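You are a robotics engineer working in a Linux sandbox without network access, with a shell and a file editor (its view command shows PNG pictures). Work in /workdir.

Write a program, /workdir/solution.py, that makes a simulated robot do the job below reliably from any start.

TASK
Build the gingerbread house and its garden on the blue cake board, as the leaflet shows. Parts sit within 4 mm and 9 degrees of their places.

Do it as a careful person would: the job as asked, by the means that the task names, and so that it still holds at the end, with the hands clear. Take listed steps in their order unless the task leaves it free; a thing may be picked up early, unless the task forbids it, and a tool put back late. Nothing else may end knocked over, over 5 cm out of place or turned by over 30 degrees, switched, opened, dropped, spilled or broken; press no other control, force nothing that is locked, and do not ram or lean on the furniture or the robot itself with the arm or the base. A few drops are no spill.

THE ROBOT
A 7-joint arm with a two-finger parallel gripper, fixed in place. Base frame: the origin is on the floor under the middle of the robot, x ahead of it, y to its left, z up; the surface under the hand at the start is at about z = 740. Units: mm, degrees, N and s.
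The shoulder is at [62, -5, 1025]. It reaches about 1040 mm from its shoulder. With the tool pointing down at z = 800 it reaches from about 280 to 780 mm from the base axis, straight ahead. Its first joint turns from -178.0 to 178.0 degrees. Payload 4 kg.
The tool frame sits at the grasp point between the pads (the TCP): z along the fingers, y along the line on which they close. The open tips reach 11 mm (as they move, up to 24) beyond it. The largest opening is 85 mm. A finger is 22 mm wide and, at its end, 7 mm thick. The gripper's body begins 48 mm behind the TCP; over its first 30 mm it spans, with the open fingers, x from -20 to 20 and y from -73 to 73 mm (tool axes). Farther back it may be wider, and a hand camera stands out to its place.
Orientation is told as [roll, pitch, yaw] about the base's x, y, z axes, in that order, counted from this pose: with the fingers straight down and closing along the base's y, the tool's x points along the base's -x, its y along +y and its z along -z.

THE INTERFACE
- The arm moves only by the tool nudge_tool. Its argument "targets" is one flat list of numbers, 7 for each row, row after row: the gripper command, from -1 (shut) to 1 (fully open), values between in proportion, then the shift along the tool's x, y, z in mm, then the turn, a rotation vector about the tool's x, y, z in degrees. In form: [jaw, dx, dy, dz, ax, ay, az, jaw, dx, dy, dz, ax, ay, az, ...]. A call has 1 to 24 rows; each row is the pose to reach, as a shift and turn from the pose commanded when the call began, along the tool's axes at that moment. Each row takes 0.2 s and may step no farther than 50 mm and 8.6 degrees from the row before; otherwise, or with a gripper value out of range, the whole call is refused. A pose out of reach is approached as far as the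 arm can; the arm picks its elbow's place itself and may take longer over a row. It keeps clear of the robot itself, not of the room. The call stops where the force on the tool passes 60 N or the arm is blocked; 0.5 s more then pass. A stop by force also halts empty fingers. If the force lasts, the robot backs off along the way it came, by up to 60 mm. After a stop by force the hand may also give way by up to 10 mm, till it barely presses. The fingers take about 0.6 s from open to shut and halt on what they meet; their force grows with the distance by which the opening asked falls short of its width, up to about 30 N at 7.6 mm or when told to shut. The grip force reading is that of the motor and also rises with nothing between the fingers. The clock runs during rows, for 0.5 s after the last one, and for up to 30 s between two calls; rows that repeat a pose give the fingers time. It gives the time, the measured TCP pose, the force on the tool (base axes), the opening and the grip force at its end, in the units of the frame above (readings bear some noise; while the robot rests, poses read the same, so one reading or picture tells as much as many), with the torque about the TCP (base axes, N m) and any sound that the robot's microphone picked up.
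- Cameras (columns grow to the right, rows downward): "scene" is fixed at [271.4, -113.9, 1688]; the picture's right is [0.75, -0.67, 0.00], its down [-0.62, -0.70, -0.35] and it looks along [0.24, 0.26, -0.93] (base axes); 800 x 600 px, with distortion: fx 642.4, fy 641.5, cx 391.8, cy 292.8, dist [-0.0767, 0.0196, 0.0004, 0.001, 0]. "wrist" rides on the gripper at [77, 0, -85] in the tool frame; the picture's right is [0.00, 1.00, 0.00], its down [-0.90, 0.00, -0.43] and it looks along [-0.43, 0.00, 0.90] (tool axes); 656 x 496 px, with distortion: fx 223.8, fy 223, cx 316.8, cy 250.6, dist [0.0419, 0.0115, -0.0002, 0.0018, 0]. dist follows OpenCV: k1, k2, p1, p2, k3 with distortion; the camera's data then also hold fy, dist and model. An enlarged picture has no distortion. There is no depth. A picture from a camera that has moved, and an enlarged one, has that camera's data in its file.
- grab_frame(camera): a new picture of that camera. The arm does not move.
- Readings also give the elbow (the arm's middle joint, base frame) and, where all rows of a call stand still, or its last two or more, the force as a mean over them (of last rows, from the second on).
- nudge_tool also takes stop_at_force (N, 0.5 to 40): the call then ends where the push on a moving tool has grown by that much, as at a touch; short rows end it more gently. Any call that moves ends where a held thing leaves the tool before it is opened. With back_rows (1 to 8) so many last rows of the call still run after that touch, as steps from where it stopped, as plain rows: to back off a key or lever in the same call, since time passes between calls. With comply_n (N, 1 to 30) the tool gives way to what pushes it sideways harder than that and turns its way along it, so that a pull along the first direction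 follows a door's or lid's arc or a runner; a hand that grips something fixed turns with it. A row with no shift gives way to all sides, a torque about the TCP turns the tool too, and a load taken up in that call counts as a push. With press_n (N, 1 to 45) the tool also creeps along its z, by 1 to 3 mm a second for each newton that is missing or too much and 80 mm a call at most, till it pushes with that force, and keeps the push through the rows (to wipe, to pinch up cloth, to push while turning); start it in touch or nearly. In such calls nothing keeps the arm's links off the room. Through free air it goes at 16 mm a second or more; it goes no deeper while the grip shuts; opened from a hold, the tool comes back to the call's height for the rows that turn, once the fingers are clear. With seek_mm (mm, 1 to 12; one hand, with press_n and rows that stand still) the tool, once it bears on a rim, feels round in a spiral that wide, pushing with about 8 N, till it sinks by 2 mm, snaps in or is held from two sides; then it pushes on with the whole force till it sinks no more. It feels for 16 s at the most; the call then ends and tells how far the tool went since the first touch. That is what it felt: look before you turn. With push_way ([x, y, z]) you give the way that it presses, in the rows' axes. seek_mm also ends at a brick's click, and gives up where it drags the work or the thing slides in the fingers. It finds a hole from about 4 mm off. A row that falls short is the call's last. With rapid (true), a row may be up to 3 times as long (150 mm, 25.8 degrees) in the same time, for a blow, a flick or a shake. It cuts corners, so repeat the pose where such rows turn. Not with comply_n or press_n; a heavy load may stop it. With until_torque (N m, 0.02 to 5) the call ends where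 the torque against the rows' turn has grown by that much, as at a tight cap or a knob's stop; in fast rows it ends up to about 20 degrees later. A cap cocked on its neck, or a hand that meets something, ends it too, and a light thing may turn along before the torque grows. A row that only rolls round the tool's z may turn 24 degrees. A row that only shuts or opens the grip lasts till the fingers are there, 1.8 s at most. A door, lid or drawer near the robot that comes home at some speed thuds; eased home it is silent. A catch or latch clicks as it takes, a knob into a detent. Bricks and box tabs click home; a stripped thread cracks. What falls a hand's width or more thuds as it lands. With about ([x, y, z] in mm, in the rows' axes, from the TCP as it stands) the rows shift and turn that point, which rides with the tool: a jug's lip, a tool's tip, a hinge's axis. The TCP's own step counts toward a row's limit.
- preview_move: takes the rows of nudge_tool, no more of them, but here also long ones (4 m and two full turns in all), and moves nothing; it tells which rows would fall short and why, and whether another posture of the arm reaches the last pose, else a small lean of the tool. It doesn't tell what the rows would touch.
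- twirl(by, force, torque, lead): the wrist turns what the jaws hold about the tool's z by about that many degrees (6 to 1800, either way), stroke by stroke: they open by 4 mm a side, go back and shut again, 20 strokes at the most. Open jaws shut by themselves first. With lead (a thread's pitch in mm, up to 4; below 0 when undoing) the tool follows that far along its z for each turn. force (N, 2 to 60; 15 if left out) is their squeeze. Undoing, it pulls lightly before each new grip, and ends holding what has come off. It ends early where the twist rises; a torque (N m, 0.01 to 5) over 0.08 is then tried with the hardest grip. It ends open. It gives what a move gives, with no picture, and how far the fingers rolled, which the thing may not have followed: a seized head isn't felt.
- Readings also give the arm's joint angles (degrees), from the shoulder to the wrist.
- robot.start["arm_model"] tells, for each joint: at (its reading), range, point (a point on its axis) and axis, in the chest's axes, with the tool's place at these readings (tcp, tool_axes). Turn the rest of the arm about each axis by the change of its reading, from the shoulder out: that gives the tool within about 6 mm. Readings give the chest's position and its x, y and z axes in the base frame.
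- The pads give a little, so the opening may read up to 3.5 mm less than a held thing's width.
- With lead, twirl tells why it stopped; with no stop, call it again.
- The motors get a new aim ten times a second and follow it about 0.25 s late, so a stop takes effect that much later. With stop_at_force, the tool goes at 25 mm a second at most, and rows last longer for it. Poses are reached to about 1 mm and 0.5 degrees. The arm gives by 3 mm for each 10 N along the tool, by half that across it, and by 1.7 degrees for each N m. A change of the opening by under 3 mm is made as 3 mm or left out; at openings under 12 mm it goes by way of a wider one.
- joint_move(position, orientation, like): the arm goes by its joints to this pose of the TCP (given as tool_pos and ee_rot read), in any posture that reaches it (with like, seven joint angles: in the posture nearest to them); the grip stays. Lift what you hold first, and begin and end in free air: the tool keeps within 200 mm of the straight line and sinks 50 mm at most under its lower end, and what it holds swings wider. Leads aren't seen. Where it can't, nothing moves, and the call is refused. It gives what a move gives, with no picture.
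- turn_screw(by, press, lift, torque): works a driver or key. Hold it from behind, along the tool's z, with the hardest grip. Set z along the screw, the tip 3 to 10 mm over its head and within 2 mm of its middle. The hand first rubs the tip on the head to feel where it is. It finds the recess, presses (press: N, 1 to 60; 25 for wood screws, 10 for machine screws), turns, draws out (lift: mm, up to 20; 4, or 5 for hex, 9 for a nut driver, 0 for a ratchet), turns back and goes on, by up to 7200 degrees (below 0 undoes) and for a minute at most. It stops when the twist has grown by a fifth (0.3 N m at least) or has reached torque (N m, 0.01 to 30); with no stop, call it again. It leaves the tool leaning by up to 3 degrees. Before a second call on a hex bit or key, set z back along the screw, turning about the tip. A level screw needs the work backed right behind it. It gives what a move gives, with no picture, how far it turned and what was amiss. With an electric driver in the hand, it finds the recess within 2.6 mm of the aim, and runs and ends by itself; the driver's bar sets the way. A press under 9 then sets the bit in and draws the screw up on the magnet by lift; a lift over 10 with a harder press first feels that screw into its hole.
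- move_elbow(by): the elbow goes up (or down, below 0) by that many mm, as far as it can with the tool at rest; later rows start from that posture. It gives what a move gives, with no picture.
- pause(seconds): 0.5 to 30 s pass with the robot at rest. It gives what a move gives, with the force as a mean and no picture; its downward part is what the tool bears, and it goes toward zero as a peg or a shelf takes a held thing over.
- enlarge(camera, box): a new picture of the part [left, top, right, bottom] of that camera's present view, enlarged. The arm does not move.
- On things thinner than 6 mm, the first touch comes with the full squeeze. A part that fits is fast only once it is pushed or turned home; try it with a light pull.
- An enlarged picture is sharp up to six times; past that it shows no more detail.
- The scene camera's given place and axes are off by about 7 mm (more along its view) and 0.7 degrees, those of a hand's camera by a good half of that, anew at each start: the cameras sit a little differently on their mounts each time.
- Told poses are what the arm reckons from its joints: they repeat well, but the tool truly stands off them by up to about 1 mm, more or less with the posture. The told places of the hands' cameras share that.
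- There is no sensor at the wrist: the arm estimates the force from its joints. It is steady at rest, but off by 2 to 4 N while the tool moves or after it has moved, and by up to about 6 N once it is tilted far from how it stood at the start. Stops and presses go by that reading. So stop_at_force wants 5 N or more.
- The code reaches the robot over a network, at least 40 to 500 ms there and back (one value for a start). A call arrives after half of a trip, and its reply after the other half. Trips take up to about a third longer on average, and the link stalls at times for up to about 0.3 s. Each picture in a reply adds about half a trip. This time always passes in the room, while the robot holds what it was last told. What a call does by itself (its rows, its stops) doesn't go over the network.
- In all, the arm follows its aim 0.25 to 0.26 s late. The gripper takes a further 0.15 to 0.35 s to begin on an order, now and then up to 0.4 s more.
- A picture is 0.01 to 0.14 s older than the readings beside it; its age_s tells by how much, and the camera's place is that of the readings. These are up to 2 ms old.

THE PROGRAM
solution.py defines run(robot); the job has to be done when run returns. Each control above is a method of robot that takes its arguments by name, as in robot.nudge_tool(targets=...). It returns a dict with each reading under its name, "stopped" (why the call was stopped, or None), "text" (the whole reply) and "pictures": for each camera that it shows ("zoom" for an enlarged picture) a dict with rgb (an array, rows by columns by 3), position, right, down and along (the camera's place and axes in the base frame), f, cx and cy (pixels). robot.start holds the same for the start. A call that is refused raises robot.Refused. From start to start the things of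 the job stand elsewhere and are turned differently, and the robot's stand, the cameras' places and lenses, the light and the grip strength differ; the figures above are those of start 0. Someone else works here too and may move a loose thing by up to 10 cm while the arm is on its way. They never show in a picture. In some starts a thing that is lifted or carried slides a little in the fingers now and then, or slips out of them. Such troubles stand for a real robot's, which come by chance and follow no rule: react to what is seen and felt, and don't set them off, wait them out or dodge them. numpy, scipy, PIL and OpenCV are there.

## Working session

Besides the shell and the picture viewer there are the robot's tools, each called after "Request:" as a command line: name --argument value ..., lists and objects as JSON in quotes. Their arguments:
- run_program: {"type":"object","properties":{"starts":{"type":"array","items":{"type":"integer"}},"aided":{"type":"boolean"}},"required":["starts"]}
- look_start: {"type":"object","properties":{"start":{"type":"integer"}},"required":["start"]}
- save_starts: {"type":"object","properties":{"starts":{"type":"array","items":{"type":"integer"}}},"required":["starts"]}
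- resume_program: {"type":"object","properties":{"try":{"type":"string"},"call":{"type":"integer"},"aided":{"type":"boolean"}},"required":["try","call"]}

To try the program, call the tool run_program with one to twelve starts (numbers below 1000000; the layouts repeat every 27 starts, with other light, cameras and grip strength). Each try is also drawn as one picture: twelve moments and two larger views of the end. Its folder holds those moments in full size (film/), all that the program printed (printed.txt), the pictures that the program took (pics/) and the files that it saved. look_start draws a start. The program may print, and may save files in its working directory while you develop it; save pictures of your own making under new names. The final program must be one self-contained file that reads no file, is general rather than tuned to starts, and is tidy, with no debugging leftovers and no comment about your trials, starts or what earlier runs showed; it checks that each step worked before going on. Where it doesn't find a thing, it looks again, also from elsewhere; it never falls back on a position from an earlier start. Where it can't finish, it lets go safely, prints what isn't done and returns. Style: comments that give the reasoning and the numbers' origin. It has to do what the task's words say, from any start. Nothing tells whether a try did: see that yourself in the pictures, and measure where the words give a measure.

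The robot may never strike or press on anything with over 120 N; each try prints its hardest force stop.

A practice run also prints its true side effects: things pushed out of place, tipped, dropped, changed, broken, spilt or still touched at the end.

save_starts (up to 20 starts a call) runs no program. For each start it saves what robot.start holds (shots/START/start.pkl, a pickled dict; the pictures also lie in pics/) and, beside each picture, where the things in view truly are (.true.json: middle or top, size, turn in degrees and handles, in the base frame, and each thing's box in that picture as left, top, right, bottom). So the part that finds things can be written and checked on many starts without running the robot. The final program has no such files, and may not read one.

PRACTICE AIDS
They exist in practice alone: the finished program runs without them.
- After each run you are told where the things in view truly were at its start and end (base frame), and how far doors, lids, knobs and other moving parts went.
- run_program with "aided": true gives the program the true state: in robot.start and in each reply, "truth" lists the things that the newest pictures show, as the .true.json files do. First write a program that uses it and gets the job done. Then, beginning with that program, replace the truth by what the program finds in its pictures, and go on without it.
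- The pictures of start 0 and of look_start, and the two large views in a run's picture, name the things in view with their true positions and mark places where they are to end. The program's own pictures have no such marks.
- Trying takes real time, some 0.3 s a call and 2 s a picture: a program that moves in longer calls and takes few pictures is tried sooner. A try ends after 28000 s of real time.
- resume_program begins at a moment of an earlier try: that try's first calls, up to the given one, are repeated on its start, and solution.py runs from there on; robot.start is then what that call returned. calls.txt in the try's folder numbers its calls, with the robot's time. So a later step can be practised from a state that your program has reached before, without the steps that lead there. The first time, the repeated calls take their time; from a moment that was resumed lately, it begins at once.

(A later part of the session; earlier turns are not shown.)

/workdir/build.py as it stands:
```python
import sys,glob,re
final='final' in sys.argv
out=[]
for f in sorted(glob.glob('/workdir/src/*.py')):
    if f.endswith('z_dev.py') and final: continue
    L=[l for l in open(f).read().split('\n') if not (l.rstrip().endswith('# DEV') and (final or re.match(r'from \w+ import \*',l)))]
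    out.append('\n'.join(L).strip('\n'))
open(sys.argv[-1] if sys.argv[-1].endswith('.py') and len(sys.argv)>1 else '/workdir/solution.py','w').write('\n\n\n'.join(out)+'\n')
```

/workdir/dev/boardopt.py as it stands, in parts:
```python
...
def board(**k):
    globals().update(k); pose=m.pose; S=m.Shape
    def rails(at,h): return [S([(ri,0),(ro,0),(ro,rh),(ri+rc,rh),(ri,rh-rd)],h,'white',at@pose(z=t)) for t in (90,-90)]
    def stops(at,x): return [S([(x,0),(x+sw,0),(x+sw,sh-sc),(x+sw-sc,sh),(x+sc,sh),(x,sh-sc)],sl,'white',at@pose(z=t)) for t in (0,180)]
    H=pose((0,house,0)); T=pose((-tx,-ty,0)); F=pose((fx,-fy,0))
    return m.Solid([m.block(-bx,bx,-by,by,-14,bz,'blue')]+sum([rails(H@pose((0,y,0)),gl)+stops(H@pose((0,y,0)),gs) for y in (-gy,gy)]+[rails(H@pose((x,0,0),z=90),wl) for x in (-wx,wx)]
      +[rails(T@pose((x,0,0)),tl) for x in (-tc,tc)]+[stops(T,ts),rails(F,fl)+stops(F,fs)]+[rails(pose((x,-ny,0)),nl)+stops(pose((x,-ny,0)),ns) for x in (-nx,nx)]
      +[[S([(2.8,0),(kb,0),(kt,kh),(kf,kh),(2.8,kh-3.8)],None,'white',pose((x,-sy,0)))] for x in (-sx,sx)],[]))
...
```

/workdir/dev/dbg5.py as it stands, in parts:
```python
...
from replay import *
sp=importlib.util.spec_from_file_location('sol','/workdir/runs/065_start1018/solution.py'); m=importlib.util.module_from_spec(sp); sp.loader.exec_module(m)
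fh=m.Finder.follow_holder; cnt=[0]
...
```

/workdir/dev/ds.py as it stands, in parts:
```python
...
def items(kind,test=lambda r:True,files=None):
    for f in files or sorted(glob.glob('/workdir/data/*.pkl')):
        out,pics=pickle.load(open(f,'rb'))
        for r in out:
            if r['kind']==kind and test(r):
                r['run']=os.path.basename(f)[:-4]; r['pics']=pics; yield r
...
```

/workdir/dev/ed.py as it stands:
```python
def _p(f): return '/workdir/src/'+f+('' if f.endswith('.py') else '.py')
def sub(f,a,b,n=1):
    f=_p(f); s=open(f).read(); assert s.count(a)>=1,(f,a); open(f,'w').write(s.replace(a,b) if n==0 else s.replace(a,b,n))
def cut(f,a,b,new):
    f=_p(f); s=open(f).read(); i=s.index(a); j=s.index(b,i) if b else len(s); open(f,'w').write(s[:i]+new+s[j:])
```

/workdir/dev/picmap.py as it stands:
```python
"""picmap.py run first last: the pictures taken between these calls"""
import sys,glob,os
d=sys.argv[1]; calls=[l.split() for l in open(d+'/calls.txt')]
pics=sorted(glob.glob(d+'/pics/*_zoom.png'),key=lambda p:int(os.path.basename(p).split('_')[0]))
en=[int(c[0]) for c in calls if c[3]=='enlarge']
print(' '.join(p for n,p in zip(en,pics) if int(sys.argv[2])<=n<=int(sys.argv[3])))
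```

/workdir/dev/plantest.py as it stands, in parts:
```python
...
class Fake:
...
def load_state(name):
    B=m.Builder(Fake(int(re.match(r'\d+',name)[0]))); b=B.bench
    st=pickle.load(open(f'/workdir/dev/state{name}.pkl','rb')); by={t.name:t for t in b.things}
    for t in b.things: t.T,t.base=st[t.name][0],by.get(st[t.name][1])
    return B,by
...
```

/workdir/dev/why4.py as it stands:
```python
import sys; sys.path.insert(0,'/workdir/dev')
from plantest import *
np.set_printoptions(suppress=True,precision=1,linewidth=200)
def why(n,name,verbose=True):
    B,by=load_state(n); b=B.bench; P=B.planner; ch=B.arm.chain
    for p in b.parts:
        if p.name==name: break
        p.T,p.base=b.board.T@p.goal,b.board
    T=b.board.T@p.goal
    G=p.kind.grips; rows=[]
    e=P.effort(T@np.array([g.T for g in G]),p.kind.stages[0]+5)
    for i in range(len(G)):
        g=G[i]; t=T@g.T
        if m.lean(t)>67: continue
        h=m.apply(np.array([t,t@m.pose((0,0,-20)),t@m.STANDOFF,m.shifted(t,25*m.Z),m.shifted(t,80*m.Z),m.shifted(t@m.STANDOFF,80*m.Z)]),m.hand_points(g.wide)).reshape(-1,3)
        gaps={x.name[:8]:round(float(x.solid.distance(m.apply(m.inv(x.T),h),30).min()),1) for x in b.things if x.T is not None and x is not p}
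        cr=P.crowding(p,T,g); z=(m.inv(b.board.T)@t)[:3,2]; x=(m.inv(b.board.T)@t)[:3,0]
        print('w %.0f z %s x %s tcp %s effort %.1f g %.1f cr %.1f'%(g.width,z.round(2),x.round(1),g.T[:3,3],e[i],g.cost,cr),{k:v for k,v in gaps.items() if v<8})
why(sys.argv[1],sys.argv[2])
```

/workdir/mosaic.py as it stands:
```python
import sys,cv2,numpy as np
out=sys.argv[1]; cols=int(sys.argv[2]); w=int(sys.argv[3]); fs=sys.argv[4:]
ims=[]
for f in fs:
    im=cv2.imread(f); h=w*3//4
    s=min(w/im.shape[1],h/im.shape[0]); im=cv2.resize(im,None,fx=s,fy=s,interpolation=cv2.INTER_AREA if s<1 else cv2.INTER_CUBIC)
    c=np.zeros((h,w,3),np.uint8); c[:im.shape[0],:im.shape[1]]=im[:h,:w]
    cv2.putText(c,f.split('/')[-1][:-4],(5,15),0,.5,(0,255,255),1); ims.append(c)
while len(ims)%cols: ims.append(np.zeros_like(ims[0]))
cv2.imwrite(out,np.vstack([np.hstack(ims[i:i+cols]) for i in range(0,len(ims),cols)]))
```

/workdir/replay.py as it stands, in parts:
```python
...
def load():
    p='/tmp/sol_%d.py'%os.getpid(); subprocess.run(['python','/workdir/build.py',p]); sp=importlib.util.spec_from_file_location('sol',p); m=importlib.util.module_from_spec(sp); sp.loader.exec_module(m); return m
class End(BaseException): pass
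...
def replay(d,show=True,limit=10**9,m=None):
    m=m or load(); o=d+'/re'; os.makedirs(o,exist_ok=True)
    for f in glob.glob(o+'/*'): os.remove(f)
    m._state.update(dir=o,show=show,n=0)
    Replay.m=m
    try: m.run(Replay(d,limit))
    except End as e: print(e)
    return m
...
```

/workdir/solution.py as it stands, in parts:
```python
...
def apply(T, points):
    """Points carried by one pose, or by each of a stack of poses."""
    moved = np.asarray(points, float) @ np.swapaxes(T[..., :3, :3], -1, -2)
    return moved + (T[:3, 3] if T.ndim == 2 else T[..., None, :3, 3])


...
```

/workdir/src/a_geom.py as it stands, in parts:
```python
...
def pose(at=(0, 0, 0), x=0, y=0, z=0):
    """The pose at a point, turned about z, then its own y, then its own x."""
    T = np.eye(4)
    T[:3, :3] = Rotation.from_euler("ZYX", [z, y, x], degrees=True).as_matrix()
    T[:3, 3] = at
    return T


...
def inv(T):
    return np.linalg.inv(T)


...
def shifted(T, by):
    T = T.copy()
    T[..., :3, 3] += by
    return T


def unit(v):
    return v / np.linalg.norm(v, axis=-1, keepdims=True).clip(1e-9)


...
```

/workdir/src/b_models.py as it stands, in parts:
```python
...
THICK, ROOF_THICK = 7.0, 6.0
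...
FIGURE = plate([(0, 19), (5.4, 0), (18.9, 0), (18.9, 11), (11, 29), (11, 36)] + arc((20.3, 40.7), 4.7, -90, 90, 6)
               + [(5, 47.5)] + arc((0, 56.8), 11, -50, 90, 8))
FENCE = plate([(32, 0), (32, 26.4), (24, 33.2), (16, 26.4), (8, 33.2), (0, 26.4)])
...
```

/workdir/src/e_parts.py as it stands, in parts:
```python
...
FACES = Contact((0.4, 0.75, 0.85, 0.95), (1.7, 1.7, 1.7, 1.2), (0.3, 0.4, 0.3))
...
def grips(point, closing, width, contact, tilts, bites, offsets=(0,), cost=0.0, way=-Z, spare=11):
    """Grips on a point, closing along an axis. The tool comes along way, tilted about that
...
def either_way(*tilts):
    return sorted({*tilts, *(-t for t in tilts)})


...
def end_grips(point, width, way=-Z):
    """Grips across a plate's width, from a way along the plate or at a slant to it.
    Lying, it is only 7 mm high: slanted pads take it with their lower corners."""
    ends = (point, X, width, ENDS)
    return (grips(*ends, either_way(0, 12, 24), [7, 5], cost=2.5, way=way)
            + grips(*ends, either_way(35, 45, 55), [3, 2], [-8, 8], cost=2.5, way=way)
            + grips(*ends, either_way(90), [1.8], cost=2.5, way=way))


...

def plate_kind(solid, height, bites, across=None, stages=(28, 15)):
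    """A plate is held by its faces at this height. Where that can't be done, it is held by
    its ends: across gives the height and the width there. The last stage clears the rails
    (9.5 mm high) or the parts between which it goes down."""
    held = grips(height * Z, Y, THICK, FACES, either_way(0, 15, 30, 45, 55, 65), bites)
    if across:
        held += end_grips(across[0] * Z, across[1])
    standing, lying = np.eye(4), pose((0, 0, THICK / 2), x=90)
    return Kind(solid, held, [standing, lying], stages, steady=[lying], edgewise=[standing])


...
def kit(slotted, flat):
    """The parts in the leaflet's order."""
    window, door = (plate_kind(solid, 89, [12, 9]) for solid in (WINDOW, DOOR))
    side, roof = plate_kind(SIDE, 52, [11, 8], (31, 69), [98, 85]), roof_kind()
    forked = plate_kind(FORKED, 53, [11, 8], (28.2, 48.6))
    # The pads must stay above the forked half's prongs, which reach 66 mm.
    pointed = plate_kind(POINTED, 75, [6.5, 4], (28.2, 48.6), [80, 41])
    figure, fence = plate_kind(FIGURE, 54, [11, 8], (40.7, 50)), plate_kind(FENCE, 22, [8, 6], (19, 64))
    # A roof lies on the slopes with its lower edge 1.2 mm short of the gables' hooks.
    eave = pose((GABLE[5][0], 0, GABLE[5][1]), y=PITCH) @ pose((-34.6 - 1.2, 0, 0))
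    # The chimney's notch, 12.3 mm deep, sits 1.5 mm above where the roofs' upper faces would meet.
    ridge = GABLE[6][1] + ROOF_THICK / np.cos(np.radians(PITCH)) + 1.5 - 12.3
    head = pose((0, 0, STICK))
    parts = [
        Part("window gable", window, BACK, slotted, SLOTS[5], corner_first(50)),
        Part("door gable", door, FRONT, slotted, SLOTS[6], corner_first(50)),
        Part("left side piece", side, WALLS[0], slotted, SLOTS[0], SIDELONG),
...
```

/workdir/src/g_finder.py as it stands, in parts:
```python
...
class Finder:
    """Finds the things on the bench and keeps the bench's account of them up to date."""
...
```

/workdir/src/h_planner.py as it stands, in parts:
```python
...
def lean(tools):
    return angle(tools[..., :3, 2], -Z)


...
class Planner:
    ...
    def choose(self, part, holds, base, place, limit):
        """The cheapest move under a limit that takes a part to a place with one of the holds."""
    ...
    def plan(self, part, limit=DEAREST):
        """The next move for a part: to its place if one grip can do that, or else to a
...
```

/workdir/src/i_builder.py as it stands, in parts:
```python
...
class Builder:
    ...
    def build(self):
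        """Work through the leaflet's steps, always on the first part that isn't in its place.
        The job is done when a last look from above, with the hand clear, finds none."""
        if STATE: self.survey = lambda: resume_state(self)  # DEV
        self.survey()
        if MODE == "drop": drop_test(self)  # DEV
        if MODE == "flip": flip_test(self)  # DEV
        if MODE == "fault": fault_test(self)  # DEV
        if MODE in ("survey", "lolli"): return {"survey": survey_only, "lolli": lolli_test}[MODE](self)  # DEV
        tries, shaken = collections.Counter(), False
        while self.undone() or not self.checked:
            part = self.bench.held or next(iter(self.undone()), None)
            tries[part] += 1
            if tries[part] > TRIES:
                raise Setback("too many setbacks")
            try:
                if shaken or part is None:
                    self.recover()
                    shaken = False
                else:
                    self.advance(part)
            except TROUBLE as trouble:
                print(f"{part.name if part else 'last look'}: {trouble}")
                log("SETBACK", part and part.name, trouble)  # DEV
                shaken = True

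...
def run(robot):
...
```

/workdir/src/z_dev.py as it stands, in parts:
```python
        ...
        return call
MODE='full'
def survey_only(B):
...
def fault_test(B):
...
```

```bash
cd /workdir; cat > dev/scenes.py <<'EOF'
"""scenes.py run...: replay till the leaflet has been found; keep where the board, holders and leaflet are"""
import sys; sys.path.insert(0,'/workdir')
from replay import *
m=load(); orig=m.Finder.find_leaflet
def hook(s,v):
    orig(s,v); b=s.bench
    pickle.dump({t.name:t.T for t in (b.board,b.leaflet)},open(f'/workdir/dev/scene{n}.pkl','wb')); raise End('dumped %d %s'%(n,b.board.T[:3,3].round()))
m.Finder.find_leaflet=hook
for d in sys.argv[1:]:
    n=int(d.split('start')[1])%27
    try: replay('/workdir/runs/'+d,False,m=m)
    except Exception as e: print(d,'failed',repr(e))
EOF
(python dev/scenes.py 046_start216 046_start217 030_start2 063_start1002 068_start1003 041_start140 069_start1005 029_start7 040_start116 069_start1008 036_start64 042_start200 042_start201 044_start202 > /tmp/s1.txt 2>&1 &); python dev/scenes.py 042_start203 069_start1014 097_start2014 044_start206 045_start207 065_start1018 045_start209 098_start2019 098_start2020 063_start1022 046_start213 046_start214 068_start1025 > /tmp/s2.txt 2>&1; sleep 12; cat /tmp/s1.txt /tmp/s2.txt
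```

```text
dumped 0 [532. 155. 754.]
dumped 1 [207. 496. 754.]
dumped 2 [506. 220. 754.]
dumped 3 [293. 505. 754.]
dumped 4 [590. 323. 754.]
dumped 5 [404. 560. 754.]
dumped 6 [580. 208. 754.]
dumped 7 [264. 487. 754.]
dumped 8 [533. 266. 754.]
dumped 9 [321. 555. 754.]
dumped 10 [335. 504. 754.]
dumped 11 [532. 261. 754.]
dumped 12 [423. 313. 754.]
dumped 13 [477. 273. 754.]
dumped 14 [585. 221. 754.]
dumped 15 [299. 528. 754.]
dumped 16 [542. 118. 754.]
dumped 17 [238. 465. 754.]
dumped 18 [460. 250. 754.]
looking again: the arm fell short of its aim: no reason given
diverged at call 3: nudge_tool vs enlarge
dumped 20 [593. 309. 754.]
dumped 21 [317. 465. 754.]
dumped 22 [528. 171. 754.]
dumped 23 [492. 215. 754.]
dumped 24 [254. 568. 754.]
dumped 25 [462. 276. 754.]
dumped 26 [543. 263. 754.]
```

```bash
cd /workdir; cat > dev/goals.py <<'EOF'
"""goals.py layouts...: the cost of the best grip at each part's place, nominal and at worst with things a little off"""
import sys; sys.path.insert(0,'/workdir/dev')
from plantest import *
rng=np.random.default_rng(0)
def test(n,first):
    B=m.Builder(Fake(n)); b=B.bench; P=B.planner
    st={k:v[0] for k,v in pickle.load(open('/workdir/dev/state1018u.pkl','rb')).items()} if n==19 else pickle.load(open(f'/workdir/dev/scene{n}.pkl','rb'))
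    for t in b.things: t.T=None
    b.leaflet.T=st['leaflet']; out=[]
    for i,p in enumerate(b.parts):
        if i<first: continue
        holds=sorted([(g.cost,g,lambda g=g:g.cost) for g in p.kind.grips],key=lambda h:h[0]); costs=[]
        for k in range(9 if i>9 else 2):
            b.board.T=m.shifted(st['board'],m.unit(st['board'][:3,3]*[1,1,0])*(3 if k else 0))
            for q in b.parts[:i]:
                q.T=b.board.T@q.goal
                if k and q.kind.round:
                    a=np.radians(45*k); foot=m.pose(-m.STICK*m.Z); q.T=q.T@foot@m.pose(x=7*np.cos(a),y=7*np.sin(a))@m.inv(foot)
            mv=P.choose(p,holds,b.board,p.goal,50); costs.append((mv.cost,mv.grip and mv.grip.width))
        w=max(costs,key=lambda c:c[0]); out.append('%4.1f/%4.1f%s'%(costs[0][0],w[0],'e' if p.kind.flat and w[1] and w[1]>8 else ' '))
        for q in b.parts: q.T=None
    print('%2d'%n,' '.join(out),flush=True)
for n in sys.argv[2:]: test(int(n),int(sys.argv[1]))
EOF
(timeout 500 python dev/goals.py 0 $(seq 0 13) > /tmp/g1.txt 2>&1 &); time timeout 500 python dev/goals.py 0 $(seq 14 26) > /tmp/g2.txt 2>&1; sleep 8; echo "    window     door       lside      rside      lroof      rroof      chimney    forked     pointed    red        yellow     figure     lfence     rfence"; cat /tmp/g1.txt /tmp/g2.txt
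```

```text
    window     door       lside      rside      lroof      rroof      chimney    forked     pointed    red        yellow     figure     lfence     rfence
Traceback (most recent call last):
ValueError: not enough values to unpack (expected 2, got 0)

During handling of the above exception, another exception occurred:

Traceback (most recent call last):
  File "/workdir/dev/goals.py", line 23, in <module>
    for n in sys.argv[2:]: test(int(n),int(sys.argv[1]))
                           ~~~~^^^^^^^^^^^^^^^^^^^^^^^^^
  File "/workdir/dev/goals.py", line 19, in test
    mv=P.choose(p,holds,b.board,p.goal,50); costs.append((mv.cost,mv.grip and mv.grip.width))
  File "/tmp/sol_5009.py", line 2162, in choose
    option = Move(costs[j] + self.crowding(part, ends[j], grip), grip, base, places[j])
                             ~~~~~~~~~~~~~^^^^^^^^^^^^^^^^^^^^^
  File "/tmp/sol_5009.py", line 2126, in crowding
    low = low[~slab.under(low, 15)]
               ~~~~~~~~~~^^^^^^^^^
  File "/tmp/sol_5009.py", line 1312, in under
    return np.all(np.abs(apply(inv(self.T), points)[:, :2]) < self.solid.high[:2] + margin, 1)
                               ~~~^^^^^^^^
  File "/tmp/sol_5009.py", line 48, in inv
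    return np.linalg.inv(T)
           ~~~~~~~~~~~~~^^^
numpy.linalg.LinAlgError: 0-dimensional array given. Array must be at least two-dimensional
Traceback (most recent call last):
ValueError: not enough values to unpack (expected 2, got 0)

During handling of the above exception, another exception occurred:

Traceback (most recent call last):
  File "/workdir/dev/goals.py", line 23, in <module>
    for n in sys.argv[2:]: test(int(n),int(sys.argv[1]))
                           ~~~~^^^^^^^^^^^^^^^^^^^^^^^^^
  File "/workdir/dev/goals.py", line 19, in test
    mv=P.choose(p,holds,b.board,p.goal,50); costs.append((mv.cost,mv.grip and mv.grip.width))
  File "/tmp/sol_5010.py", line 2162, in choose
    option = Move(costs[j] + self.crowding(part, ends[j], grip), grip, base, places[j])
                             ~~~~~~~~~~~~~^^^^^^^^^^^^^^^^^^^^^
  File "/tmp/sol_5010.py", line 2126, in crowding
    low = low[~slab.under(low, 15)]
               ~~~~~~~~~~^^^^^^^^^
  File "/tmp/sol_5010.py", line 1312, in under
    return np.all(np.abs(apply(inv(self.T), points)[:, :2]) < self.solid.high[:2] + margin, 1)
                               ~~~^^^^^^^^
  File "/tmp/sol_5010.py", line 48, in inv
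    return np.linalg.inv(T)
           ~~~~~~~~~~~~~^^^
numpy.linalg.LinAlgError: 0-dimensional array given. Array must be at least two-dimensional
real	0m1.454s
user	0m1.374s
sys	0m0.054s
```

```bash
cd /workdir; sed -i 's/    b.leaflet.T=st\[.leaflet.\]; out=\[\]/    b.leaflet.T=st["leaflet"]; out=[]; b.flat.T=b.slotted.T=m.pose((-2000,0,0))/' dev/goals.py
(timeout 500 python dev/goals.py 0 $(seq 0 13) > /tmp/g1.txt 2>&1 &); time timeout 500 python dev/goals.py 0 $(seq 14 26) > /tmp/g2.txt 2>&1; sleep 8; echo "    window     door       lside      rside      lroof      rroof      chimney    forked     pointed    red        yellow     figure     lfence     rfence"; cat /tmp/g1.txt /tmp/g2.txt
```

```text
    window     door       lside      rside      lroof      rroof      chimney    forked     pointed    red        yellow     figure     lfence     rfence
 0  0.0/ 0.0   0.0/ 0.0   0.0/ 0.0   0.0/ 0.0   0.8/ 0.8   0.8/ 0.8   0.0/ 0.0   0.0/ 0.0   0.8/ 0.8   0.0/ 0.0   0.0/ 0.0   0.0/ 0.0   0.1/ 0.1   0.1/ 0.1 
 1  0.0/ 0.0   0.0/ 0.0   0.0/ 0.0   0.0/ 0.0   1.0/ 1.0   1.6/ 1.6   0.0/ 0.0   0.0/ 0.0   0.8/ 0.8   0.0/ 0.0   0.0/ 0.0   0.0/ 0.0   0.1/ 0.1   0.1/ 0.1 
 2  0.0/ 0.0   0.0/ 0.0   0.0/ 0.0   0.0/ 0.0   1.0/ 1.0   1.6/ 1.6   0.0/ 0.0   0.0/ 0.0   0.8/ 0.8   0.0/ 0.0   0.0/ 0.0   0.0/ 0.0   0.1/ 0.1   0.1/ 0.1 
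 3  0.0/ 0.0   0.0/ 0.0   0.0/ 0.0   0.0/ 0.0   1.5/ 1.5   0.8/ 0.8   0.0/ 0.0   0.0/ 0.0   0.8/ 0.8   0.0/ 0.0   0.0/ 0.0   0.0/ 0.0   0.1/ 0.1   0.1/ 0.1 
 4  0.2/ 0.2   0.0/ 0.0   0.2/ 0.2   0.0/ 0.0   1.7/ 1.7   0.8/ 0.8   0.1/ 0.2   0.0/ 0.0   0.8/ 0.8   0.0/ 0.0   0.0/ 0.0   0.0/ 0.0   0.1/ 0.1   0.1/ 0.1 
 5  0.0/ 0.0   0.0/ 0.0   0.0/ 0.0   0.0/ 0.0   0.8/ 0.8   1.5/ 1.5   0.0/ 0.0   0.0/ 0.0   0.8/ 0.8   0.3/ 0.3   0.3/ 0.3   0.2/ 0.3   2.8/ 3.5   5.9/50.0 
 6  0.0/ 0.0   0.0/ 0.0   0.0/ 0.0   0.0/ 0.0   1.5/ 1.5   0.8/ 0.8   0.0/ 0.0   0.0/ 0.0   0.8/ 0.8   0.0/ 0.0   0.0/ 0.0   0.0/ 0.0   0.1/ 0.1   0.1/ 0.1 
14  0.0/ 0.0   0.0/ 0.0   0.0/ 0.0   0.0/ 0.0   1.5/ 1.5   0.8/ 0.8   0.0/ 0.0   0.0/ 0.0   0.8/ 0.8   0.0/ 0.0   0.0/ 0.0   0.0/ 0.0   0.1/ 0.1   0.1/ 0.1 
15  0.0/ 0.0   0.0/ 0.0   0.0/ 0.0   0.0/ 0.0   1.5/ 1.5   0.8/ 0.8   0.0/ 0.0   0.0/ 0.0   0.8/ 0.8   0.0/ 0.0   0.0/ 0.0   0.0/ 0.0   0.1/ 0.1   0.1/ 0.1 
16  0.0/ 0.0   0.0/ 0.0   0.0/ 0.0   0.0/ 0.0   0.8/ 0.8   0.8/ 0.8   0.0/ 0.0   0.0/ 0.0   0.8/ 0.8   0.0/ 0.0   0.0/ 0.0   0.0/ 0.0   0.1/ 0.1   0.1/ 0.1 
17  0.0/ 0.0   0.0/ 0.0   0.0/ 0.0   0.0/ 0.0   0.8/ 0.8   1.5/ 1.6   0.0/ 0.0   0.0/ 0.0   0.8/ 0.8   0.0/ 0.0   0.0/ 0.0   0.0/ 0.0   0.1/ 0.1   0.1/ 0.1 
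18  0.0/ 0.0   0.0/ 0.0   0.0/ 0.0   0.0/ 0.0   0.9/ 1.1   0.8/ 0.8   0.0/ 0.0   0.0/ 0.0   0.8/ 0.8   0.0/ 0.0   0.0/ 0.0   0.0/ 0.0   0.1/ 0.1   0.1/ 0.1 
19  0.0/ 0.0   0.0/ 0.0   0.0/ 0.0   0.0/ 0.0   0.8/ 0.8   0.8/ 0.8   0.0/ 0.0   0.0/ 0.0   0.8/ 0.8   0.0/ 0.0   0.0/ 0.0   0.0/ 0.0   0.1/ 0.1   0.1/ 0.1 
20  0.2/ 0.2   0.0/ 0.0   0.2/ 0.2   0.0/ 0.0   1.7/ 1.7   0.8/ 0.8   0.0/ 0.1   0.0/ 0.0   0.8/ 0.8   0.0/ 0.0   0.0/ 0.0   0.0/ 0.0   0.1/ 0.1   0.1/ 0.1 
21  0.0/ 0.0   0.0/ 0.0   0.0/ 0.0   0.0/ 0.0   1.3/ 1.3   0.8/ 0.8   0.0/ 0.0   0.0/ 0.0   0.8/ 0.8   0.0/ 0.0   0.0/ 0.0   0.0/ 0.0   0.1/ 0.1   0.1/ 0.1 
22  0.0/ 0.0   0.0/ 0.0   0.0/ 0.0   0.0/ 0.0   1.0/ 1.0   1.6/ 1.6   0.0/ 0.0   0.0/ 0.0   0.8/ 0.8   0.0/ 0.0   0.0/ 0.0   0.0/ 0.0   0.1/ 0.1   0.1/ 0.1 
23  0.0/ 0.0   0.0/ 0.0   0.0/ 0.0   0.0/ 0.0   0.8/ 0.9   0.8/ 0.8   0.0/ 0.0   0.0/ 0.0   0.8/ 0.8   0.0/ 0.0   0.0/ 0.0   0.0/ 0.0   0.1/ 0.1   0.1/ 0.1 
24  0.0/ 0.0   0.0/ 0.0   0.0/ 0.0   0.0/ 0.0   1.7/ 1.7   1.0/ 1.0   0.0/ 0.0   0.2/ 0.2   1.2/ 1.2   0.0/ 0.0   0.0/ 0.0   0.0/ 0.0   0.8/ 0.8   0.1/ 0.1 
25  0.0/ 0.0   0.0/ 0.0   0.0/ 0.0   0.0/ 0.0   1.3/ 1.3   0.8/ 0.8   0.0/ 0.0   0.0/ 0.0   0.8/ 0.8   0.0/ 0.0   0.0/ 0.0   0.0/ 0.0   0.1/ 0.1   0.1/ 0.1 
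26  0.0/ 0.0   0.0/ 0.0   0.0/ 0.0   0.0/ 0.0   1.4/ 1.5   0.8/ 0.8   0.0/ 0.0   0.0/ 0.0   0.8/ 0.8   0.0/ 0.0   0.0/ 0.0   0.0/ 0.0   0.1/ 0.1   0.1/ 0.1 
real	1m40.253s
user	1m39.316s
sys	0m0.099s
```

```bash
cd /workdir; sed -n 8,14p /tmp/g1.txt; cat > /tmp/e2.py <<'EOF'
import sys; sys.path.insert(0,'dev')
from ed import sub
sub('e_parts.py','''def plate_kind(solid, height, bites, across=None, stages=(28, 15)):
    """A plate is held by its faces at this height. Where that can't be done, it is held by
    its ends: across gives the height and the width there. The last stage clears the rails
    (9.5 mm high) or the parts between which it goes down."""
    held = grips(height * Z, Y, THICK, FACES, either_way(0, 15, 30, 45, 55, 65), bites)
''','''def plate_kind(solid, height, bites, across=None, stages=(28, 15), beside=0):
    """A plate is held by its faces at this height, in the middle or so far beside it. Where that
    can't be done, it is held by its ends: across gives the height and the width there. The last
    stage clears the rails (9.5 mm high) or the parts between which it goes down."""
    tilts = either_way(0, 15, 23, 30, 37, 45, 55, 65)
    held = [grip for x in either_way(0, beside)
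            for grip in grips(x * X + height * Z, Y, THICK, FACES, tilts, bites, cost=abs(x) / 16)]
''')
sub('e_parts.py','''    figure, fence = plate_kind(FIGURE, 54, [11, 8], (40.7, 50)), plate_kind(FENCE, 22, [8, 6], (19, 64))
''','''    figure = plate_kind(FIGURE, 54, [11, 8], (40.7, 50))
    # Held under its outer pickets, a fence keeps a slanted hand clear of the lollipops.
    fence = plate_kind(FENCE, 22, [8, 6], (19, 64), beside=16)
''')
sub('e_parts.py','grips(*ends, either_way(0, 12, 24), [7, 5], cost=2.5, way=way)','grips(*ends, either_way(0, 8, 16, 24), [7, 5], cost=2.5, way=way)')
EOF
python /tmp/e2.py; python dev/goals.py 11 5 24; python dev/why4.py 5 "right fence" | grep -v "effort inf" | grep -v "cr inf" | cut -c1-200
```

```text
 7  0.0/ 0.0   0.0/ 0.0   0.0/ 0.0   0.0/ 0.0   1.5/ 1.5   1.0/ 1.0   0.0/ 0.0   0.0/ 0.0   0.8/ 0.8   0.0/ 0.0   0.0/ 0.0   0.0/ 0.0   0.1/ 0.1   0.1/ 0.1 
 8  0.0/ 0.0   0.0/ 0.0   0.0/ 0.0   0.0/ 0.0   1.5/ 1.5   0.8/ 0.8   0.0/ 0.0   0.0/ 0.0   0.8/ 0.8   0.0/ 0.0   0.0/ 0.0   0.0/ 0.0   0.1/ 0.1   0.1/ 0.1 
 5  0.2/ 0.3   2.8/ 3.1   5.4/50.0 
24  0.0/ 0.0   0.8/ 0.8   0.1/ 0.1 
w 7 z [ 0.6  0.  -0.8] x [-0.8  0.  -0.6] tcp [ 6.3  0.  34.8] effort 3.9 g 1.4 cr 2.5 {'board': 2.1, 'yellow l': 6.0, 'left fen': 1.3}
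w 7 z [ 0.6  0.  -0.8] x [-0.8  0.  -0.6] tcp [ 5.1  0.  36.4] effort 3.9 g 2.0 cr 0.8 {'board': 3.3, 'yellow l': 6.1, 'left fen': 3.3}
w 7 z [ 0.6  0.  -0.8] x [ 0.8 -0.   0.6] tcp [ 6.3  0.  34.8] effort 2.1 g 1.4 cr 2.6 {'board': 1.8, 'yellow l': 6.0}
w 7 z [ 0.6  0.  -0.8] x [ 0.8 -0.   0.6] tcp [ 5.1  0.  36.4] effort 2.1 g 2.0 cr 0.9 {'board': 3.1, 'yellow l': 6.1}
```

```bash
cd /workdir; python dev/why4.py 5 "right fence" | grep -E "^w 64 z \[-?0\. +-0\.[1-3]|^w 7 z \[ 0\.[45]" | cut -c1-200; sed -n '/^class Chain/,/^def /p' src/a_geom.py | head -120; sed -n 9,14p /tmp/g1.txt
```

```text
w 7 z [ 0.5 -0.  -0.9] x [-0.9  0.  -0.5] tcp [-24.    0.   35.9] effort 3.3 g 1.2 cr inf {'board': 2.6, 'yellow l': -6.5}
w 7 z [ 0.5 -0.  -0.9] x [-0.9  0.  -0.5] tcp [-25.    0.   37.6] effort 3.3 g 1.9 cr inf {'board': 4.1, 'yellow l': -7.2}
w 7 z [ 0.4 -0.  -0.9] x [-0.9  0.  -0.4] tcp [-22.3   0.   36.8] effort inf g 1.1 cr inf {'board': 2.9, 'yellow l': -6.6}
w 7 z [ 0.4 -0.  -0.9] x [-0.9  0.  -0.4] tcp [-23.1   0.   38.6] effort inf g 1.7 cr inf {'board': 4.5, 'yellow l': -6.2}
w 7 z [ 0.4 -0.  -0.9] x [ 0.9 -0.   0.4] tcp [-22.3   0.   36.8] effort inf g 1.1 cr inf {'board': 2.8, 'yellow l': -6.6}
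w 7 z [ 0.4 -0.  -0.9] x [ 0.9 -0.   0.4] tcp [-23.1   0.   38.6] effort inf g 1.7 cr inf {'board': 4.2, 'yellow l': -6.2}
w 7 z [ 0.5 -0.  -0.9] x [ 0.9 -0.   0.5] tcp [-24.    0.   35.9] effort 2.1 g 1.2 cr inf {'board': 2.3, 'yellow l': -6.5}
w 7 z [ 0.5 -0.  -0.9] x [ 0.9 -0.   0.5] tcp [-25.    0.   37.6] effort 2.1 g 1.9 cr inf {'board': 3.5, 'yellow l': -7.2}
w 7 z [ 0.5 -0.  -0.9] x [-0.9  0.  -0.5] tcp [-8.   0.  35.9] effort 3.5 g 0.2 cr inf {'board': 2.6, 'yellow l': 0.6}
w 7 z [ 0.5 -0.  -0.9] x [-0.9  0.  -0.5] tcp [-9.   0.  37.6] effort 3.5 g 0.8 cr inf {'board': 4.1, 'yellow l': 0.4}
w 7 z [ 0.4 -0.  -0.9] x [-0.9  0.  -0.4] tcp [-6.3  0.  36.8] effort inf g 0.1 cr 0.9 {'board': 2.9, 'yellow l': 6.1}
w 7 z [ 0.4 -0.  -0.9] x [-0.9  0.  -0.4] tcp [-7.1  0.  38.6] effort inf g 0.7 cr 0.1 {'board': 4.5, 'yellow l': 6.0}
w 7 z [ 0.4 -0.  -0.9] x [ 0.9 -0.   0.4] tcp [-6.3  0.  36.8] effort inf g 0.1 cr 1.3 {'board': 2.8, 'yellow l': 6.1}
w 7 z [ 0.4 -0.  -0.9] x [ 0.9 -0.   0.4] tcp [-7.1  0.  38.6] effort inf g 0.7 cr 0.2 {'board': 4.2, 'yellow l': 6.0}
w 7 z [ 0.5 -0.  -0.9] x [ 0.9 -0.   0.5] tcp [-8.   0.  35.9] effort 2.4 g 0.2 cr inf {'board': 2.3, 'yellow l': 0.6}
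w 7 z [ 0.5 -0.  -0.9] x [ 0.9 -0.   0.5] tcp [-9.   0.  37.6] effort 2.4 g 0.8 cr inf {'board': 3.5, 'yellow l': 0.4}
w 7 z [ 0.5 -0.  -0.9] x [-0.9  0.  -0.5] tcp [ 8.   0.  35.9] effort inf g 1.2 cr 1.3 {'board': 2.6}
w 7 z [ 0.5 -0.  -0.9] x [-0.9  0.  -0.5] tcp [ 7.   0.  37.6] effort inf g 1.9 cr 0.3 {'board': 4.1}
w 7 z [ 0.4 -0.  -0.9] x [-0.9  0.  -0.4] tcp [ 9.7  0.  36.8] effort inf g 1.1 cr 0.9 {'board': 2.9}
w 7 z [ 0.4 -0.  -0.9] x [-0.9  0.  -0.4] tcp [ 8.9  0.  38.6] effort inf g 1.7 cr 0.1 {'board': 4.5}
w 7 z [ 0.4 -0.  -0.9] x [ 0.9 -0.   0.4] tcp [ 9.7  0.  36.8] effort inf g 1.1 cr 1.3 {'board': 2.8}
w 7 z [ 0.4 -0.  -0.9] x [ 0.9 -0.   0.4] tcp [ 8.9  0.  38.6] effort inf g 1.7 cr 0.2 {'board': 4.2}
w 7 z [ 0.5 -0.  -0.9] x [ 0.9 -0.   0.5] tcp [ 8.   0.  35.9] effort inf g 1.2 cr 1.8 {'board': 2.3}
w 7 z [ 0.5 -0.  -0.9] x [ 0.9 -0.   0.5] tcp [ 7.   0.  37.6] effort inf g 1.9 cr 0.5 {'board': 3.5}
w 64 z [-0.  -0.3 -1. ] x [ 0.   1.  -0.3] tcp [ 0.   3.  29.4] effort 2.4 g 2.6 cr inf {'board': 6.1, 'right ro': 0.8, 'yellow l': -0.6}
w 64 z [-0.  -0.3 -1. ] x [ 0.   1.  -0.3] tcp [ 0.   3.5 31.3] effort 2.4 g 3.2 cr inf {'right ro': 2.4, 'yellow l': -1.2}
w 64 z [-0.  -0.1 -1. ] x [ 0.   1.  -0.1] tcp [ 0.   1.5 29.7] effort inf g 2.5 cr 1.8 {'board': 7.1, 'yellow l': 4.7}
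w 64 z [-0.  -0.1 -1. ] x [ 0.   1.  -0.1] tcp [ 0.   1.8 31.7] effort inf g 3.1 cr 0.4 {'yellow l': 4.5}
w 64 z [-0.  -0.1 -1. ] x [-0.  -1.   0.1] tcp [ 0.   1.5 29.7] effort inf g 2.5 cr 1.8 {'board': 7.1, 'yellow l': 4.7}
w 64 z [-0.  -0.1 -1. ] x [-0.  -1.   0.1] tcp [ 0.   1.8 31.7] effort inf g 3.1 cr 0.4 {'yellow l': 4.5}
w 64 z [-0.  -0.3 -1. ] x [-0.  -1.   0.3] tcp [ 0.   3.  29.4] effort 0.1 g 2.6 cr inf {'board': 6.1, 'yellow l': -0.6}
w 64 z [-0.  -0.3 -1. ] x [-0.  -1.   0.3] tcp [ 0.   3.5 31.3] effort 0.1 g 3.2 cr inf {'yellow l': -1.2}
 8  0.0/ 0.0   0.0/ 0.0   0.0/ 0.0   0.0/ 0.0   1.5/ 1.5   0.8/ 0.8   0.0/ 0.0   0.0/ 0.0   0.8/ 0.8   0.0/ 0.0   0.0/ 0.0   0.0/ 0.0   0.1/ 0.1   0.1/ 0.1 
 9  0.3/ 0.4   0.0/ 0.0   0.2/ 0.2   0.0/ 0.0   1.6/ 1.6   0.8/ 0.8   0.1/ 0.1   0.0/ 0.0   0.8/ 0.8   0.0/ 0.0   0.0/ 0.0   0.0/ 0.0   0.1/ 0.1   0.1/ 0.1 
10  0.0/ 0.0   0.0/ 0.0   0.0/ 0.0   0.0/ 0.0   1.5/ 1.5   0.8/ 0.8   0.0/ 0.0   0.0/ 0.0   0.8/ 0.8   0.0/ 0.0   0.0/ 0.0   0.0/ 0.0   0.1/ 0.1   0.1/ 0.1 
11  0.0/ 0.0   0.0/ 0.0   0.0/ 0.0   0.0/ 0.0   1.4/ 1.4   0.8/ 0.8   0.0/ 0.0   0.0/ 0.0   0.8/ 0.8   0.0/ 0.0   0.0/ 0.0   0.0/ 0.0   0.1/ 0.1   0.1/ 0.1 
12  0.0/ 0.0   0.0/ 0.0   0.0/ 0.0   0.0/ 0.0   1.3/ 1.3   0.8/ 0.8   0.0/ 0.0   0.0/ 0.0   0.8/ 0.8   0.0/ 0.0   0.0/ 0.0   0.0/ 0.0   0.1/ 0.1   0.1/ 0.1 
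13  0.0/ 0.0   0.0/ 0.0   0.0/ 0.0   0.0/ 0.0   1.0/ 1.0   1.6/ 1.6   0.0/ 0.0   0.0/ 0.0   0.8/ 0.8   0.0/ 0.0   0.0/ 0.0   0.0/ 0.0   0.1/ 0.1   0.1/ 0.1 
```

```bash
cd /workdir; cat > /tmp/e3.py <<'EOF'
import sys; sys.path.insert(0,'dev')
from ed import sub
sub('e_parts.py','stages=(28, 15), beside=0):','stages=(28, 15), beside=()):')
sub('e_parts.py','for x in either_way(0, beside)','for x in either_way(0, *beside)')
sub('e_parts.py','beside=16)','beside=(16, 24))')
sub('e_parts.py','either_way(0, 15, 23, 30, 37, 45, 55, 65)','either_way(0, 15, 30, 37, 45, 55, 65)')
sub('e_parts.py','grips(*ends, either_way(0, 8, 16, 24), [7, 5], cost=2.5, way=way)','grips(*ends, either_way(0, 12, 24), [7, 5], cost=2.5, way=way)')
EOF
python /tmp/e3.py; sed -i "s/            mv=P.choose(p,holds,b.board,p.goal,50); costs.append((mv.cost,mv.grip and mv.grip.width))/            mv=P.choose(p,holds,b.board,p.goal,50); costs.append((mv.cost,mv.grip and mv.grip.width)); first==13 and print(k,'%.1f'%mv.cost,mv.grip and (mv.grip.width,mv.grip.T[:3,3].round(),m.lean(mv.grip.T).round()))/" dev/goals.py; python dev/goals.py 13 5; python dev/why4.py 5 "right fence" | grep -v "effort inf" | grep -v "cr inf" | cut -c1-200
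```

```text
0 5.4 (7.0, array([-5.,  0., 36.]), np.float64(37.0))
1 50.0 None
2 5.9 (64, array([ 0., -3., 32.]), np.float64(12.0))
3 5.1 (64, array([ 0., -3., 32.]), np.float64(12.0))
4 5.1 (64, array([ 0., -3., 32.]), np.float64(12.0))
5 5.1 (64, array([ 0., -3., 32.]), np.float64(12.0))
6 5.6 (64, array([ 0., -3., 32.]), np.float64(12.0))
7 6.8 (7.0, array([-11.,   0.,  35.]), np.float64(45.0))
8 7.1 (7.0, array([-11.,   0.,  35.]), np.float64(45.0))
 5  5.4/50.0 
w 7 z [ 0.6  0.  -0.8] x [-0.8  0.  -0.6] tcp [ 6.3  0.  34.8] effort 3.9 g 1.4 cr 2.5 {'board': 2.1, 'yellow l': 6.0, 'left fen': 1.3}
w 7 z [ 0.6  0.  -0.8] x [-0.8  0.  -0.6] tcp [ 5.1  0.  36.4] effort 3.9 g 2.0 cr 0.8 {'board': 3.3, 'yellow l': 6.1, 'left fen': 3.3}
w 7 z [ 0.6  0.  -0.8] x [ 0.8 -0.   0.6] tcp [ 6.3  0.  34.8] effort 2.1 g 1.4 cr 2.6 {'board': 1.8, 'yellow l': 6.0}
w 7 z [ 0.6  0.  -0.8] x [ 0.8 -0.   0.6] tcp [ 5.1  0.  36.4] effort 2.1 g 2.0 cr 0.9 {'board': 3.1, 'yellow l': 6.1}
w 7 z [ 0.6  0.  -0.8] x [-0.8  0.  -0.6] tcp [14.3  0.  34.8] effort 4.0 g 1.9 cr 2.1 {'board': 2.1, 'left fen': 4.4}
w 7 z [ 0.6  0.  -0.8] x [-0.8  0.  -0.6] tcp [13.1  0.  36.4] effort 4.0 g 2.5 cr 0.8 {'board': 3.3, 'left fen': 4.8}
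w 7 z [ 0.6  0.  -0.8] x [ 0.8 -0.   0.6] tcp [14.3  0.  34.8] effort 2.2 g 1.9 cr 2.6 {'board': 1.8}
w 7 z [ 0.6  0.  -0.8] x [ 0.8 -0.   0.6] tcp [13.1  0.  36.4] effort 2.2 g 2.5 cr 0.9 {'board': 3.1}
w 7 z [ 0.7 -0.  -0.7] x [0.7 0.  0.7] tcp [11.2  0.  34.8] effort 2.0 g 2.7 cr 1.6 {'board': 2.8, 'yellow l': 2.6}
w 64 z [-0.  -0.2 -1. ] x [ 0.   1.  -0.2] tcp [ 0.   2.2 29.6] effort 3.9 g 2.5 cr 2.3 {'board': 6.5, 'right ro': 7.3, 'yellow l': 2.0}
w 64 z [-0.  -0.2 -1. ] x [ 0.   1.  -0.2] tcp [ 0.   2.7 31.5] effort 3.9 g 3.1 cr 1.9 {'yellow l': 1.8}
w 64 z [-0.  -0.2 -1. ] x [-0.  -1.   0.2] tcp [ 0.   2.2 29.6] effort 0.8 g 2.5 cr 2.3 {'board': 6.5, 'yellow l': 2.0}
w 64 z [-0.  -0.2 -1. ] x [-0.  -1.   0.2] tcp [ 0.   2.7 31.5] effort 0.8 g 3.1 cr 1.9 {'yellow l': 1.8}
```

```bash
cd /workdir; python - <<'EOF'
import sys; sys.path.insert(0,'dev')
from ed import sub
sub('e_parts.py','either_way(0, 15, 30, 37, 45, 55, 65)','either_way(0, 15, 30, 35, 40, 45, 55, 65)')
EOF
python dev/goals.py 13 5;  python dev/why4.py 5 "right fence" | grep -v "effort inf" | grep -v "cr inf" | grep "^w 7"| cut -c1-200; cat > /tmp/pt.py <<'EOF'
import sys,time; sys.path.insert(0,'/workdir/dev')
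from plantest import *
B,by=load_state('5'); b=B.bench; P=B.planner
for k in range(9):
    for p in b.parts[:13]:
        p.T,p.base=b.board.T@p.goal,b.board
        if k and p.kind.round:
            a=np.radians(45*k); foot=m.pose(-m.STICK*m.Z); p.T=p.T@foot@m.pose(x=7*np.cos(a),y=7*np.sin(a))@m.inv(foot)
    t=time.time(); mv=P.plan(b.parts[13]); print(k,'%.1f'%mv.cost,mv.base.name,mv.grip.width,mv.grip.T[:3,3].round(),m.lean(mv.grip.T).round(),'%.1fs'%(time.time()-t))
EOF
python /tmp/pt.py
```

```text
0 5.6 (7.0, array([-4.,  0., 36.]), np.float64(40.0))
1 50.0 None
2 5.9 (64, array([ 0., -3., 32.]), np.float64(12.0))
3 5.1 (64, array([ 0., -3., 32.]), np.float64(12.0))
4 5.1 (64, array([ 0., -3., 32.]), np.float64(12.0))
5 5.1 (64, array([ 0., -3., 32.]), np.float64(12.0))
6 5.6 (64, array([ 0., -3., 32.]), np.float64(12.0))
7 5.9 (7.0, array([-4.,  0., 36.]), np.float64(40.0))
8 6.2 (7.0, array([-4.,  0., 36.]), np.float64(40.0))
 5  5.6/50.0 
w 7 z [ 0.6 -0.  -0.8] x [-0.8 -0.  -0.6] tcp [ 6.8  0.  35.1] effort 3.8 g 1.3 cr 2.0 {'board': 2.3, 'left fen': 5.2}
w 7 z [ 0.6 -0.  -0.8] x [-0.8 -0.  -0.6] tcp [ 5.6  0.  36.8] effort 3.8 g 1.9 cr 0.6 {'board': 3.5, 'left fen': 7.4}
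w 7 z [ 0.6 -0.  -0.8] x [0.8 0.  0.6] tcp [ 6.8  0.  35.1] effort 2.2 g 1.3 cr 2.2 {'board': 2.0}
w 7 z [ 0.6 -0.  -0.8] x [0.8 0.  0.6] tcp [ 5.6  0.  36.8] effort 2.2 g 1.9 cr 0.8 {'board': 3.1}
w 7 z [ 0.6  0.  -0.8] x [0.8 0.  0.6] tcp [ 4.4  0.  35.8] effort 2.0 g 2.0 cr 1.2 {'board': 3.1, 'yellow l': 2.8}
w 7 z [ 0.6 -0.  -0.8] x [-0.8 -0.  -0.6] tcp [14.8  0.  35.1] effort 4.0 g 1.8 cr 2.0 {'board': 2.3}
w 7 z [ 0.6 -0.  -0.8] x [-0.8 -0.  -0.6] tcp [13.6  0.  36.8] effort 4.0 g 2.4 cr 0.6 {'board': 3.5}
w 7 z [ 0.6 -0.  -0.8] x [0.8 0.  0.6] tcp [14.8  0.  35.1] effort 2.4 g 1.8 cr 2.2 {'board': 2.0}
w 7 z [ 0.6 -0.  -0.8] x [0.8 0.  0.6] tcp [13.6  0.  36.8] effort 2.3 g 2.4 cr 0.8 {'board': 3.1}
w 7 z [ 0.6  0.  -0.8] x [0.8 0.  0.6] tcp [12.4  0.  35.8] effort 2.1 g 2.5 cr 1.2 {'board': 3.1}
w 7 z [ 0.7 -0.  -0.7] x [0.7 0.  0.7] tcp [11.2  0.  34.8] effort 2.0 g 2.7 cr 1.6 {'board': 2.8, 'yellow l': 2.6}
0 6.1 board 64 [ 0.  3. 32.] 12.0 7.9s
1 6.8 board 7.0 [-6.  0. 37.] 35.0 9.1s
2 5.8 board 64 [ 0.  3. 32.] 12.0 7.4s
3 4.9 board 64 [ 0.  3. 32.] 12.0 6.0s
4 4.9 board 64 [ 0.  3. 32.] 12.0 6.0s
5 4.9 board 64 [ 0.  3. 32.] 12.0 5.7s
6 5.0 board 7.0 [ 9.  0. 38.] 30.0 6.2s
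7 5.0 board 7.0 [ 9.  0. 38.] 30.0 6.5s
8 6.8 board 7.0 [-6.  0. 37.] 35.0 10.0s
```

```bash
cd /workdir; cat >> src/z_dev.py <<'EOF'
def fence_test(B):
    b,P=B.bench,B.planner; left,right=b.parts[12:14]; k=int(b.board.T[0,3])%2
    for p,x,t in ((left,24,40 if k else 0),(right,16 if k else 24,35)):
        for g in p.kind.grips:
            at=apply(g.T@g.pivot,0*Z)
            if g.width>8 or abs(abs(at[0])-x)>1 or abs(lean(g.T)-t)>1: P.failures[p,g]+=8
    undone=B.undone; B.undone=lambda:[p for p in undone() if p in (left,right)]
EOF
python - <<'EOF'
import sys; sys.path.insert(0,'dev')
from ed import sub
sub('i_builder.py','''        if MODE == "fault": fault_test(self)  # DEV
''','''        if MODE == "fault": fault_test(self)  # DEV
        if MODE == "fence": fence_test(self)  # DEV
''')
EOF
python build.py; sed -i "s/^MODE='full'/MODE='fence'/" solution.py; grep -n "^MODE" solution.py; sed -n '/def pinch/,/^    def /p' src/d_arm.py; awk '{printf "%s:%s:%s  ", $1,$2,substr($4,1,3)} NR%12==0{print ""}' runs/100_start2029/calls.txt | sed -n 21,26p
```

```text
2593:MODE='fence'
    def pinch(self, width, contact):
        """Close on a thing of this width with 2 to 5 N; False if it isn't what was expected.

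        The pads' give keeps the squeeze that low while the opening asked lies 0.7 to 1 mm under
        the width. Beyond that come 20 N, which snap gingerbread, so the ask goes down in small
        steps. Changes of under 3 mm aren't made as asked, so each try starts from the open hand.
        """
        wide = self.asked
        for short, enough in zip(contact.steps, contact.enough):
            self.jaw(width - short)
            log("pinch", width, short, self.opening, self.squeeze)  # DEV
            if self.squeeze > enough:
                return abs(self.opening - width) < 2
            if self.stopped:
                break
            self.jaw(wide)
        return False

    def look(self, points, margin):
241:549.2:enl  242:551.4:nud  243:552.8:nud  244:554.9:nud  245:555.2:enl  246:560.2:nud  247:560.4:enl  248:565.2:nud  249:565.4:enl  250:568.5:nud  251:569.7:nud  252:571.0:nud  
253:572.4:nud  254:573.7:nud  255:575.0:nud  256:576.2:nud  257:577.9:nud  258:579.1:nud  259:580.0:nud  260:582.2:nud  261:585.6:nud  262:585.8:enl  263:588.5:nud  264:588.8:enl  
265:591.5:nud  266:591.7:enl  267:599.1:nud  268:602.6:nud  269:602.9:enl  270:606.9:nud  271:607.1:enl  272:611.1:nud  273:611.3:enl  274:614.4:nud  275:615.8:nud  276:620.1:nud  
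277:620.4:enl  278:622.7:nud  279:623.0:enl  280:627.5:nud  281:628.8:nud  282:631.0:nud  283:631.2:enl  284:635.0:nud  285:638.1:nud  286:639.9:mov  287:640.1:enl  288:646.9:nud  
289:647.2:enl  290:650.3:nud  291:651.5:nud  292:655.9:nud  293:656.1:enl  294:658.4:nud  295:658.7:enl  296:662.6:nud  297:664.0:nud  298:666.1:nud  299:666.4:enl  300:670.8:nud  
301:671.0:enl  302:677.3:nud  303:677.5:enl  304:680.7:nud  305:682.1:nud  306:685.7:nud  307:685.9:enl  308:688.2:nud  309:688.4:enl  310:692.5:nud  311:693.7:nud  312:695.9:nud  
```

```bash
cd /workdir; python mosaic.py /tmp/m1.jpg 4 400 $(python dev/picmap.py runs/100_start2029 247 283)
```

```text
(no output)
```

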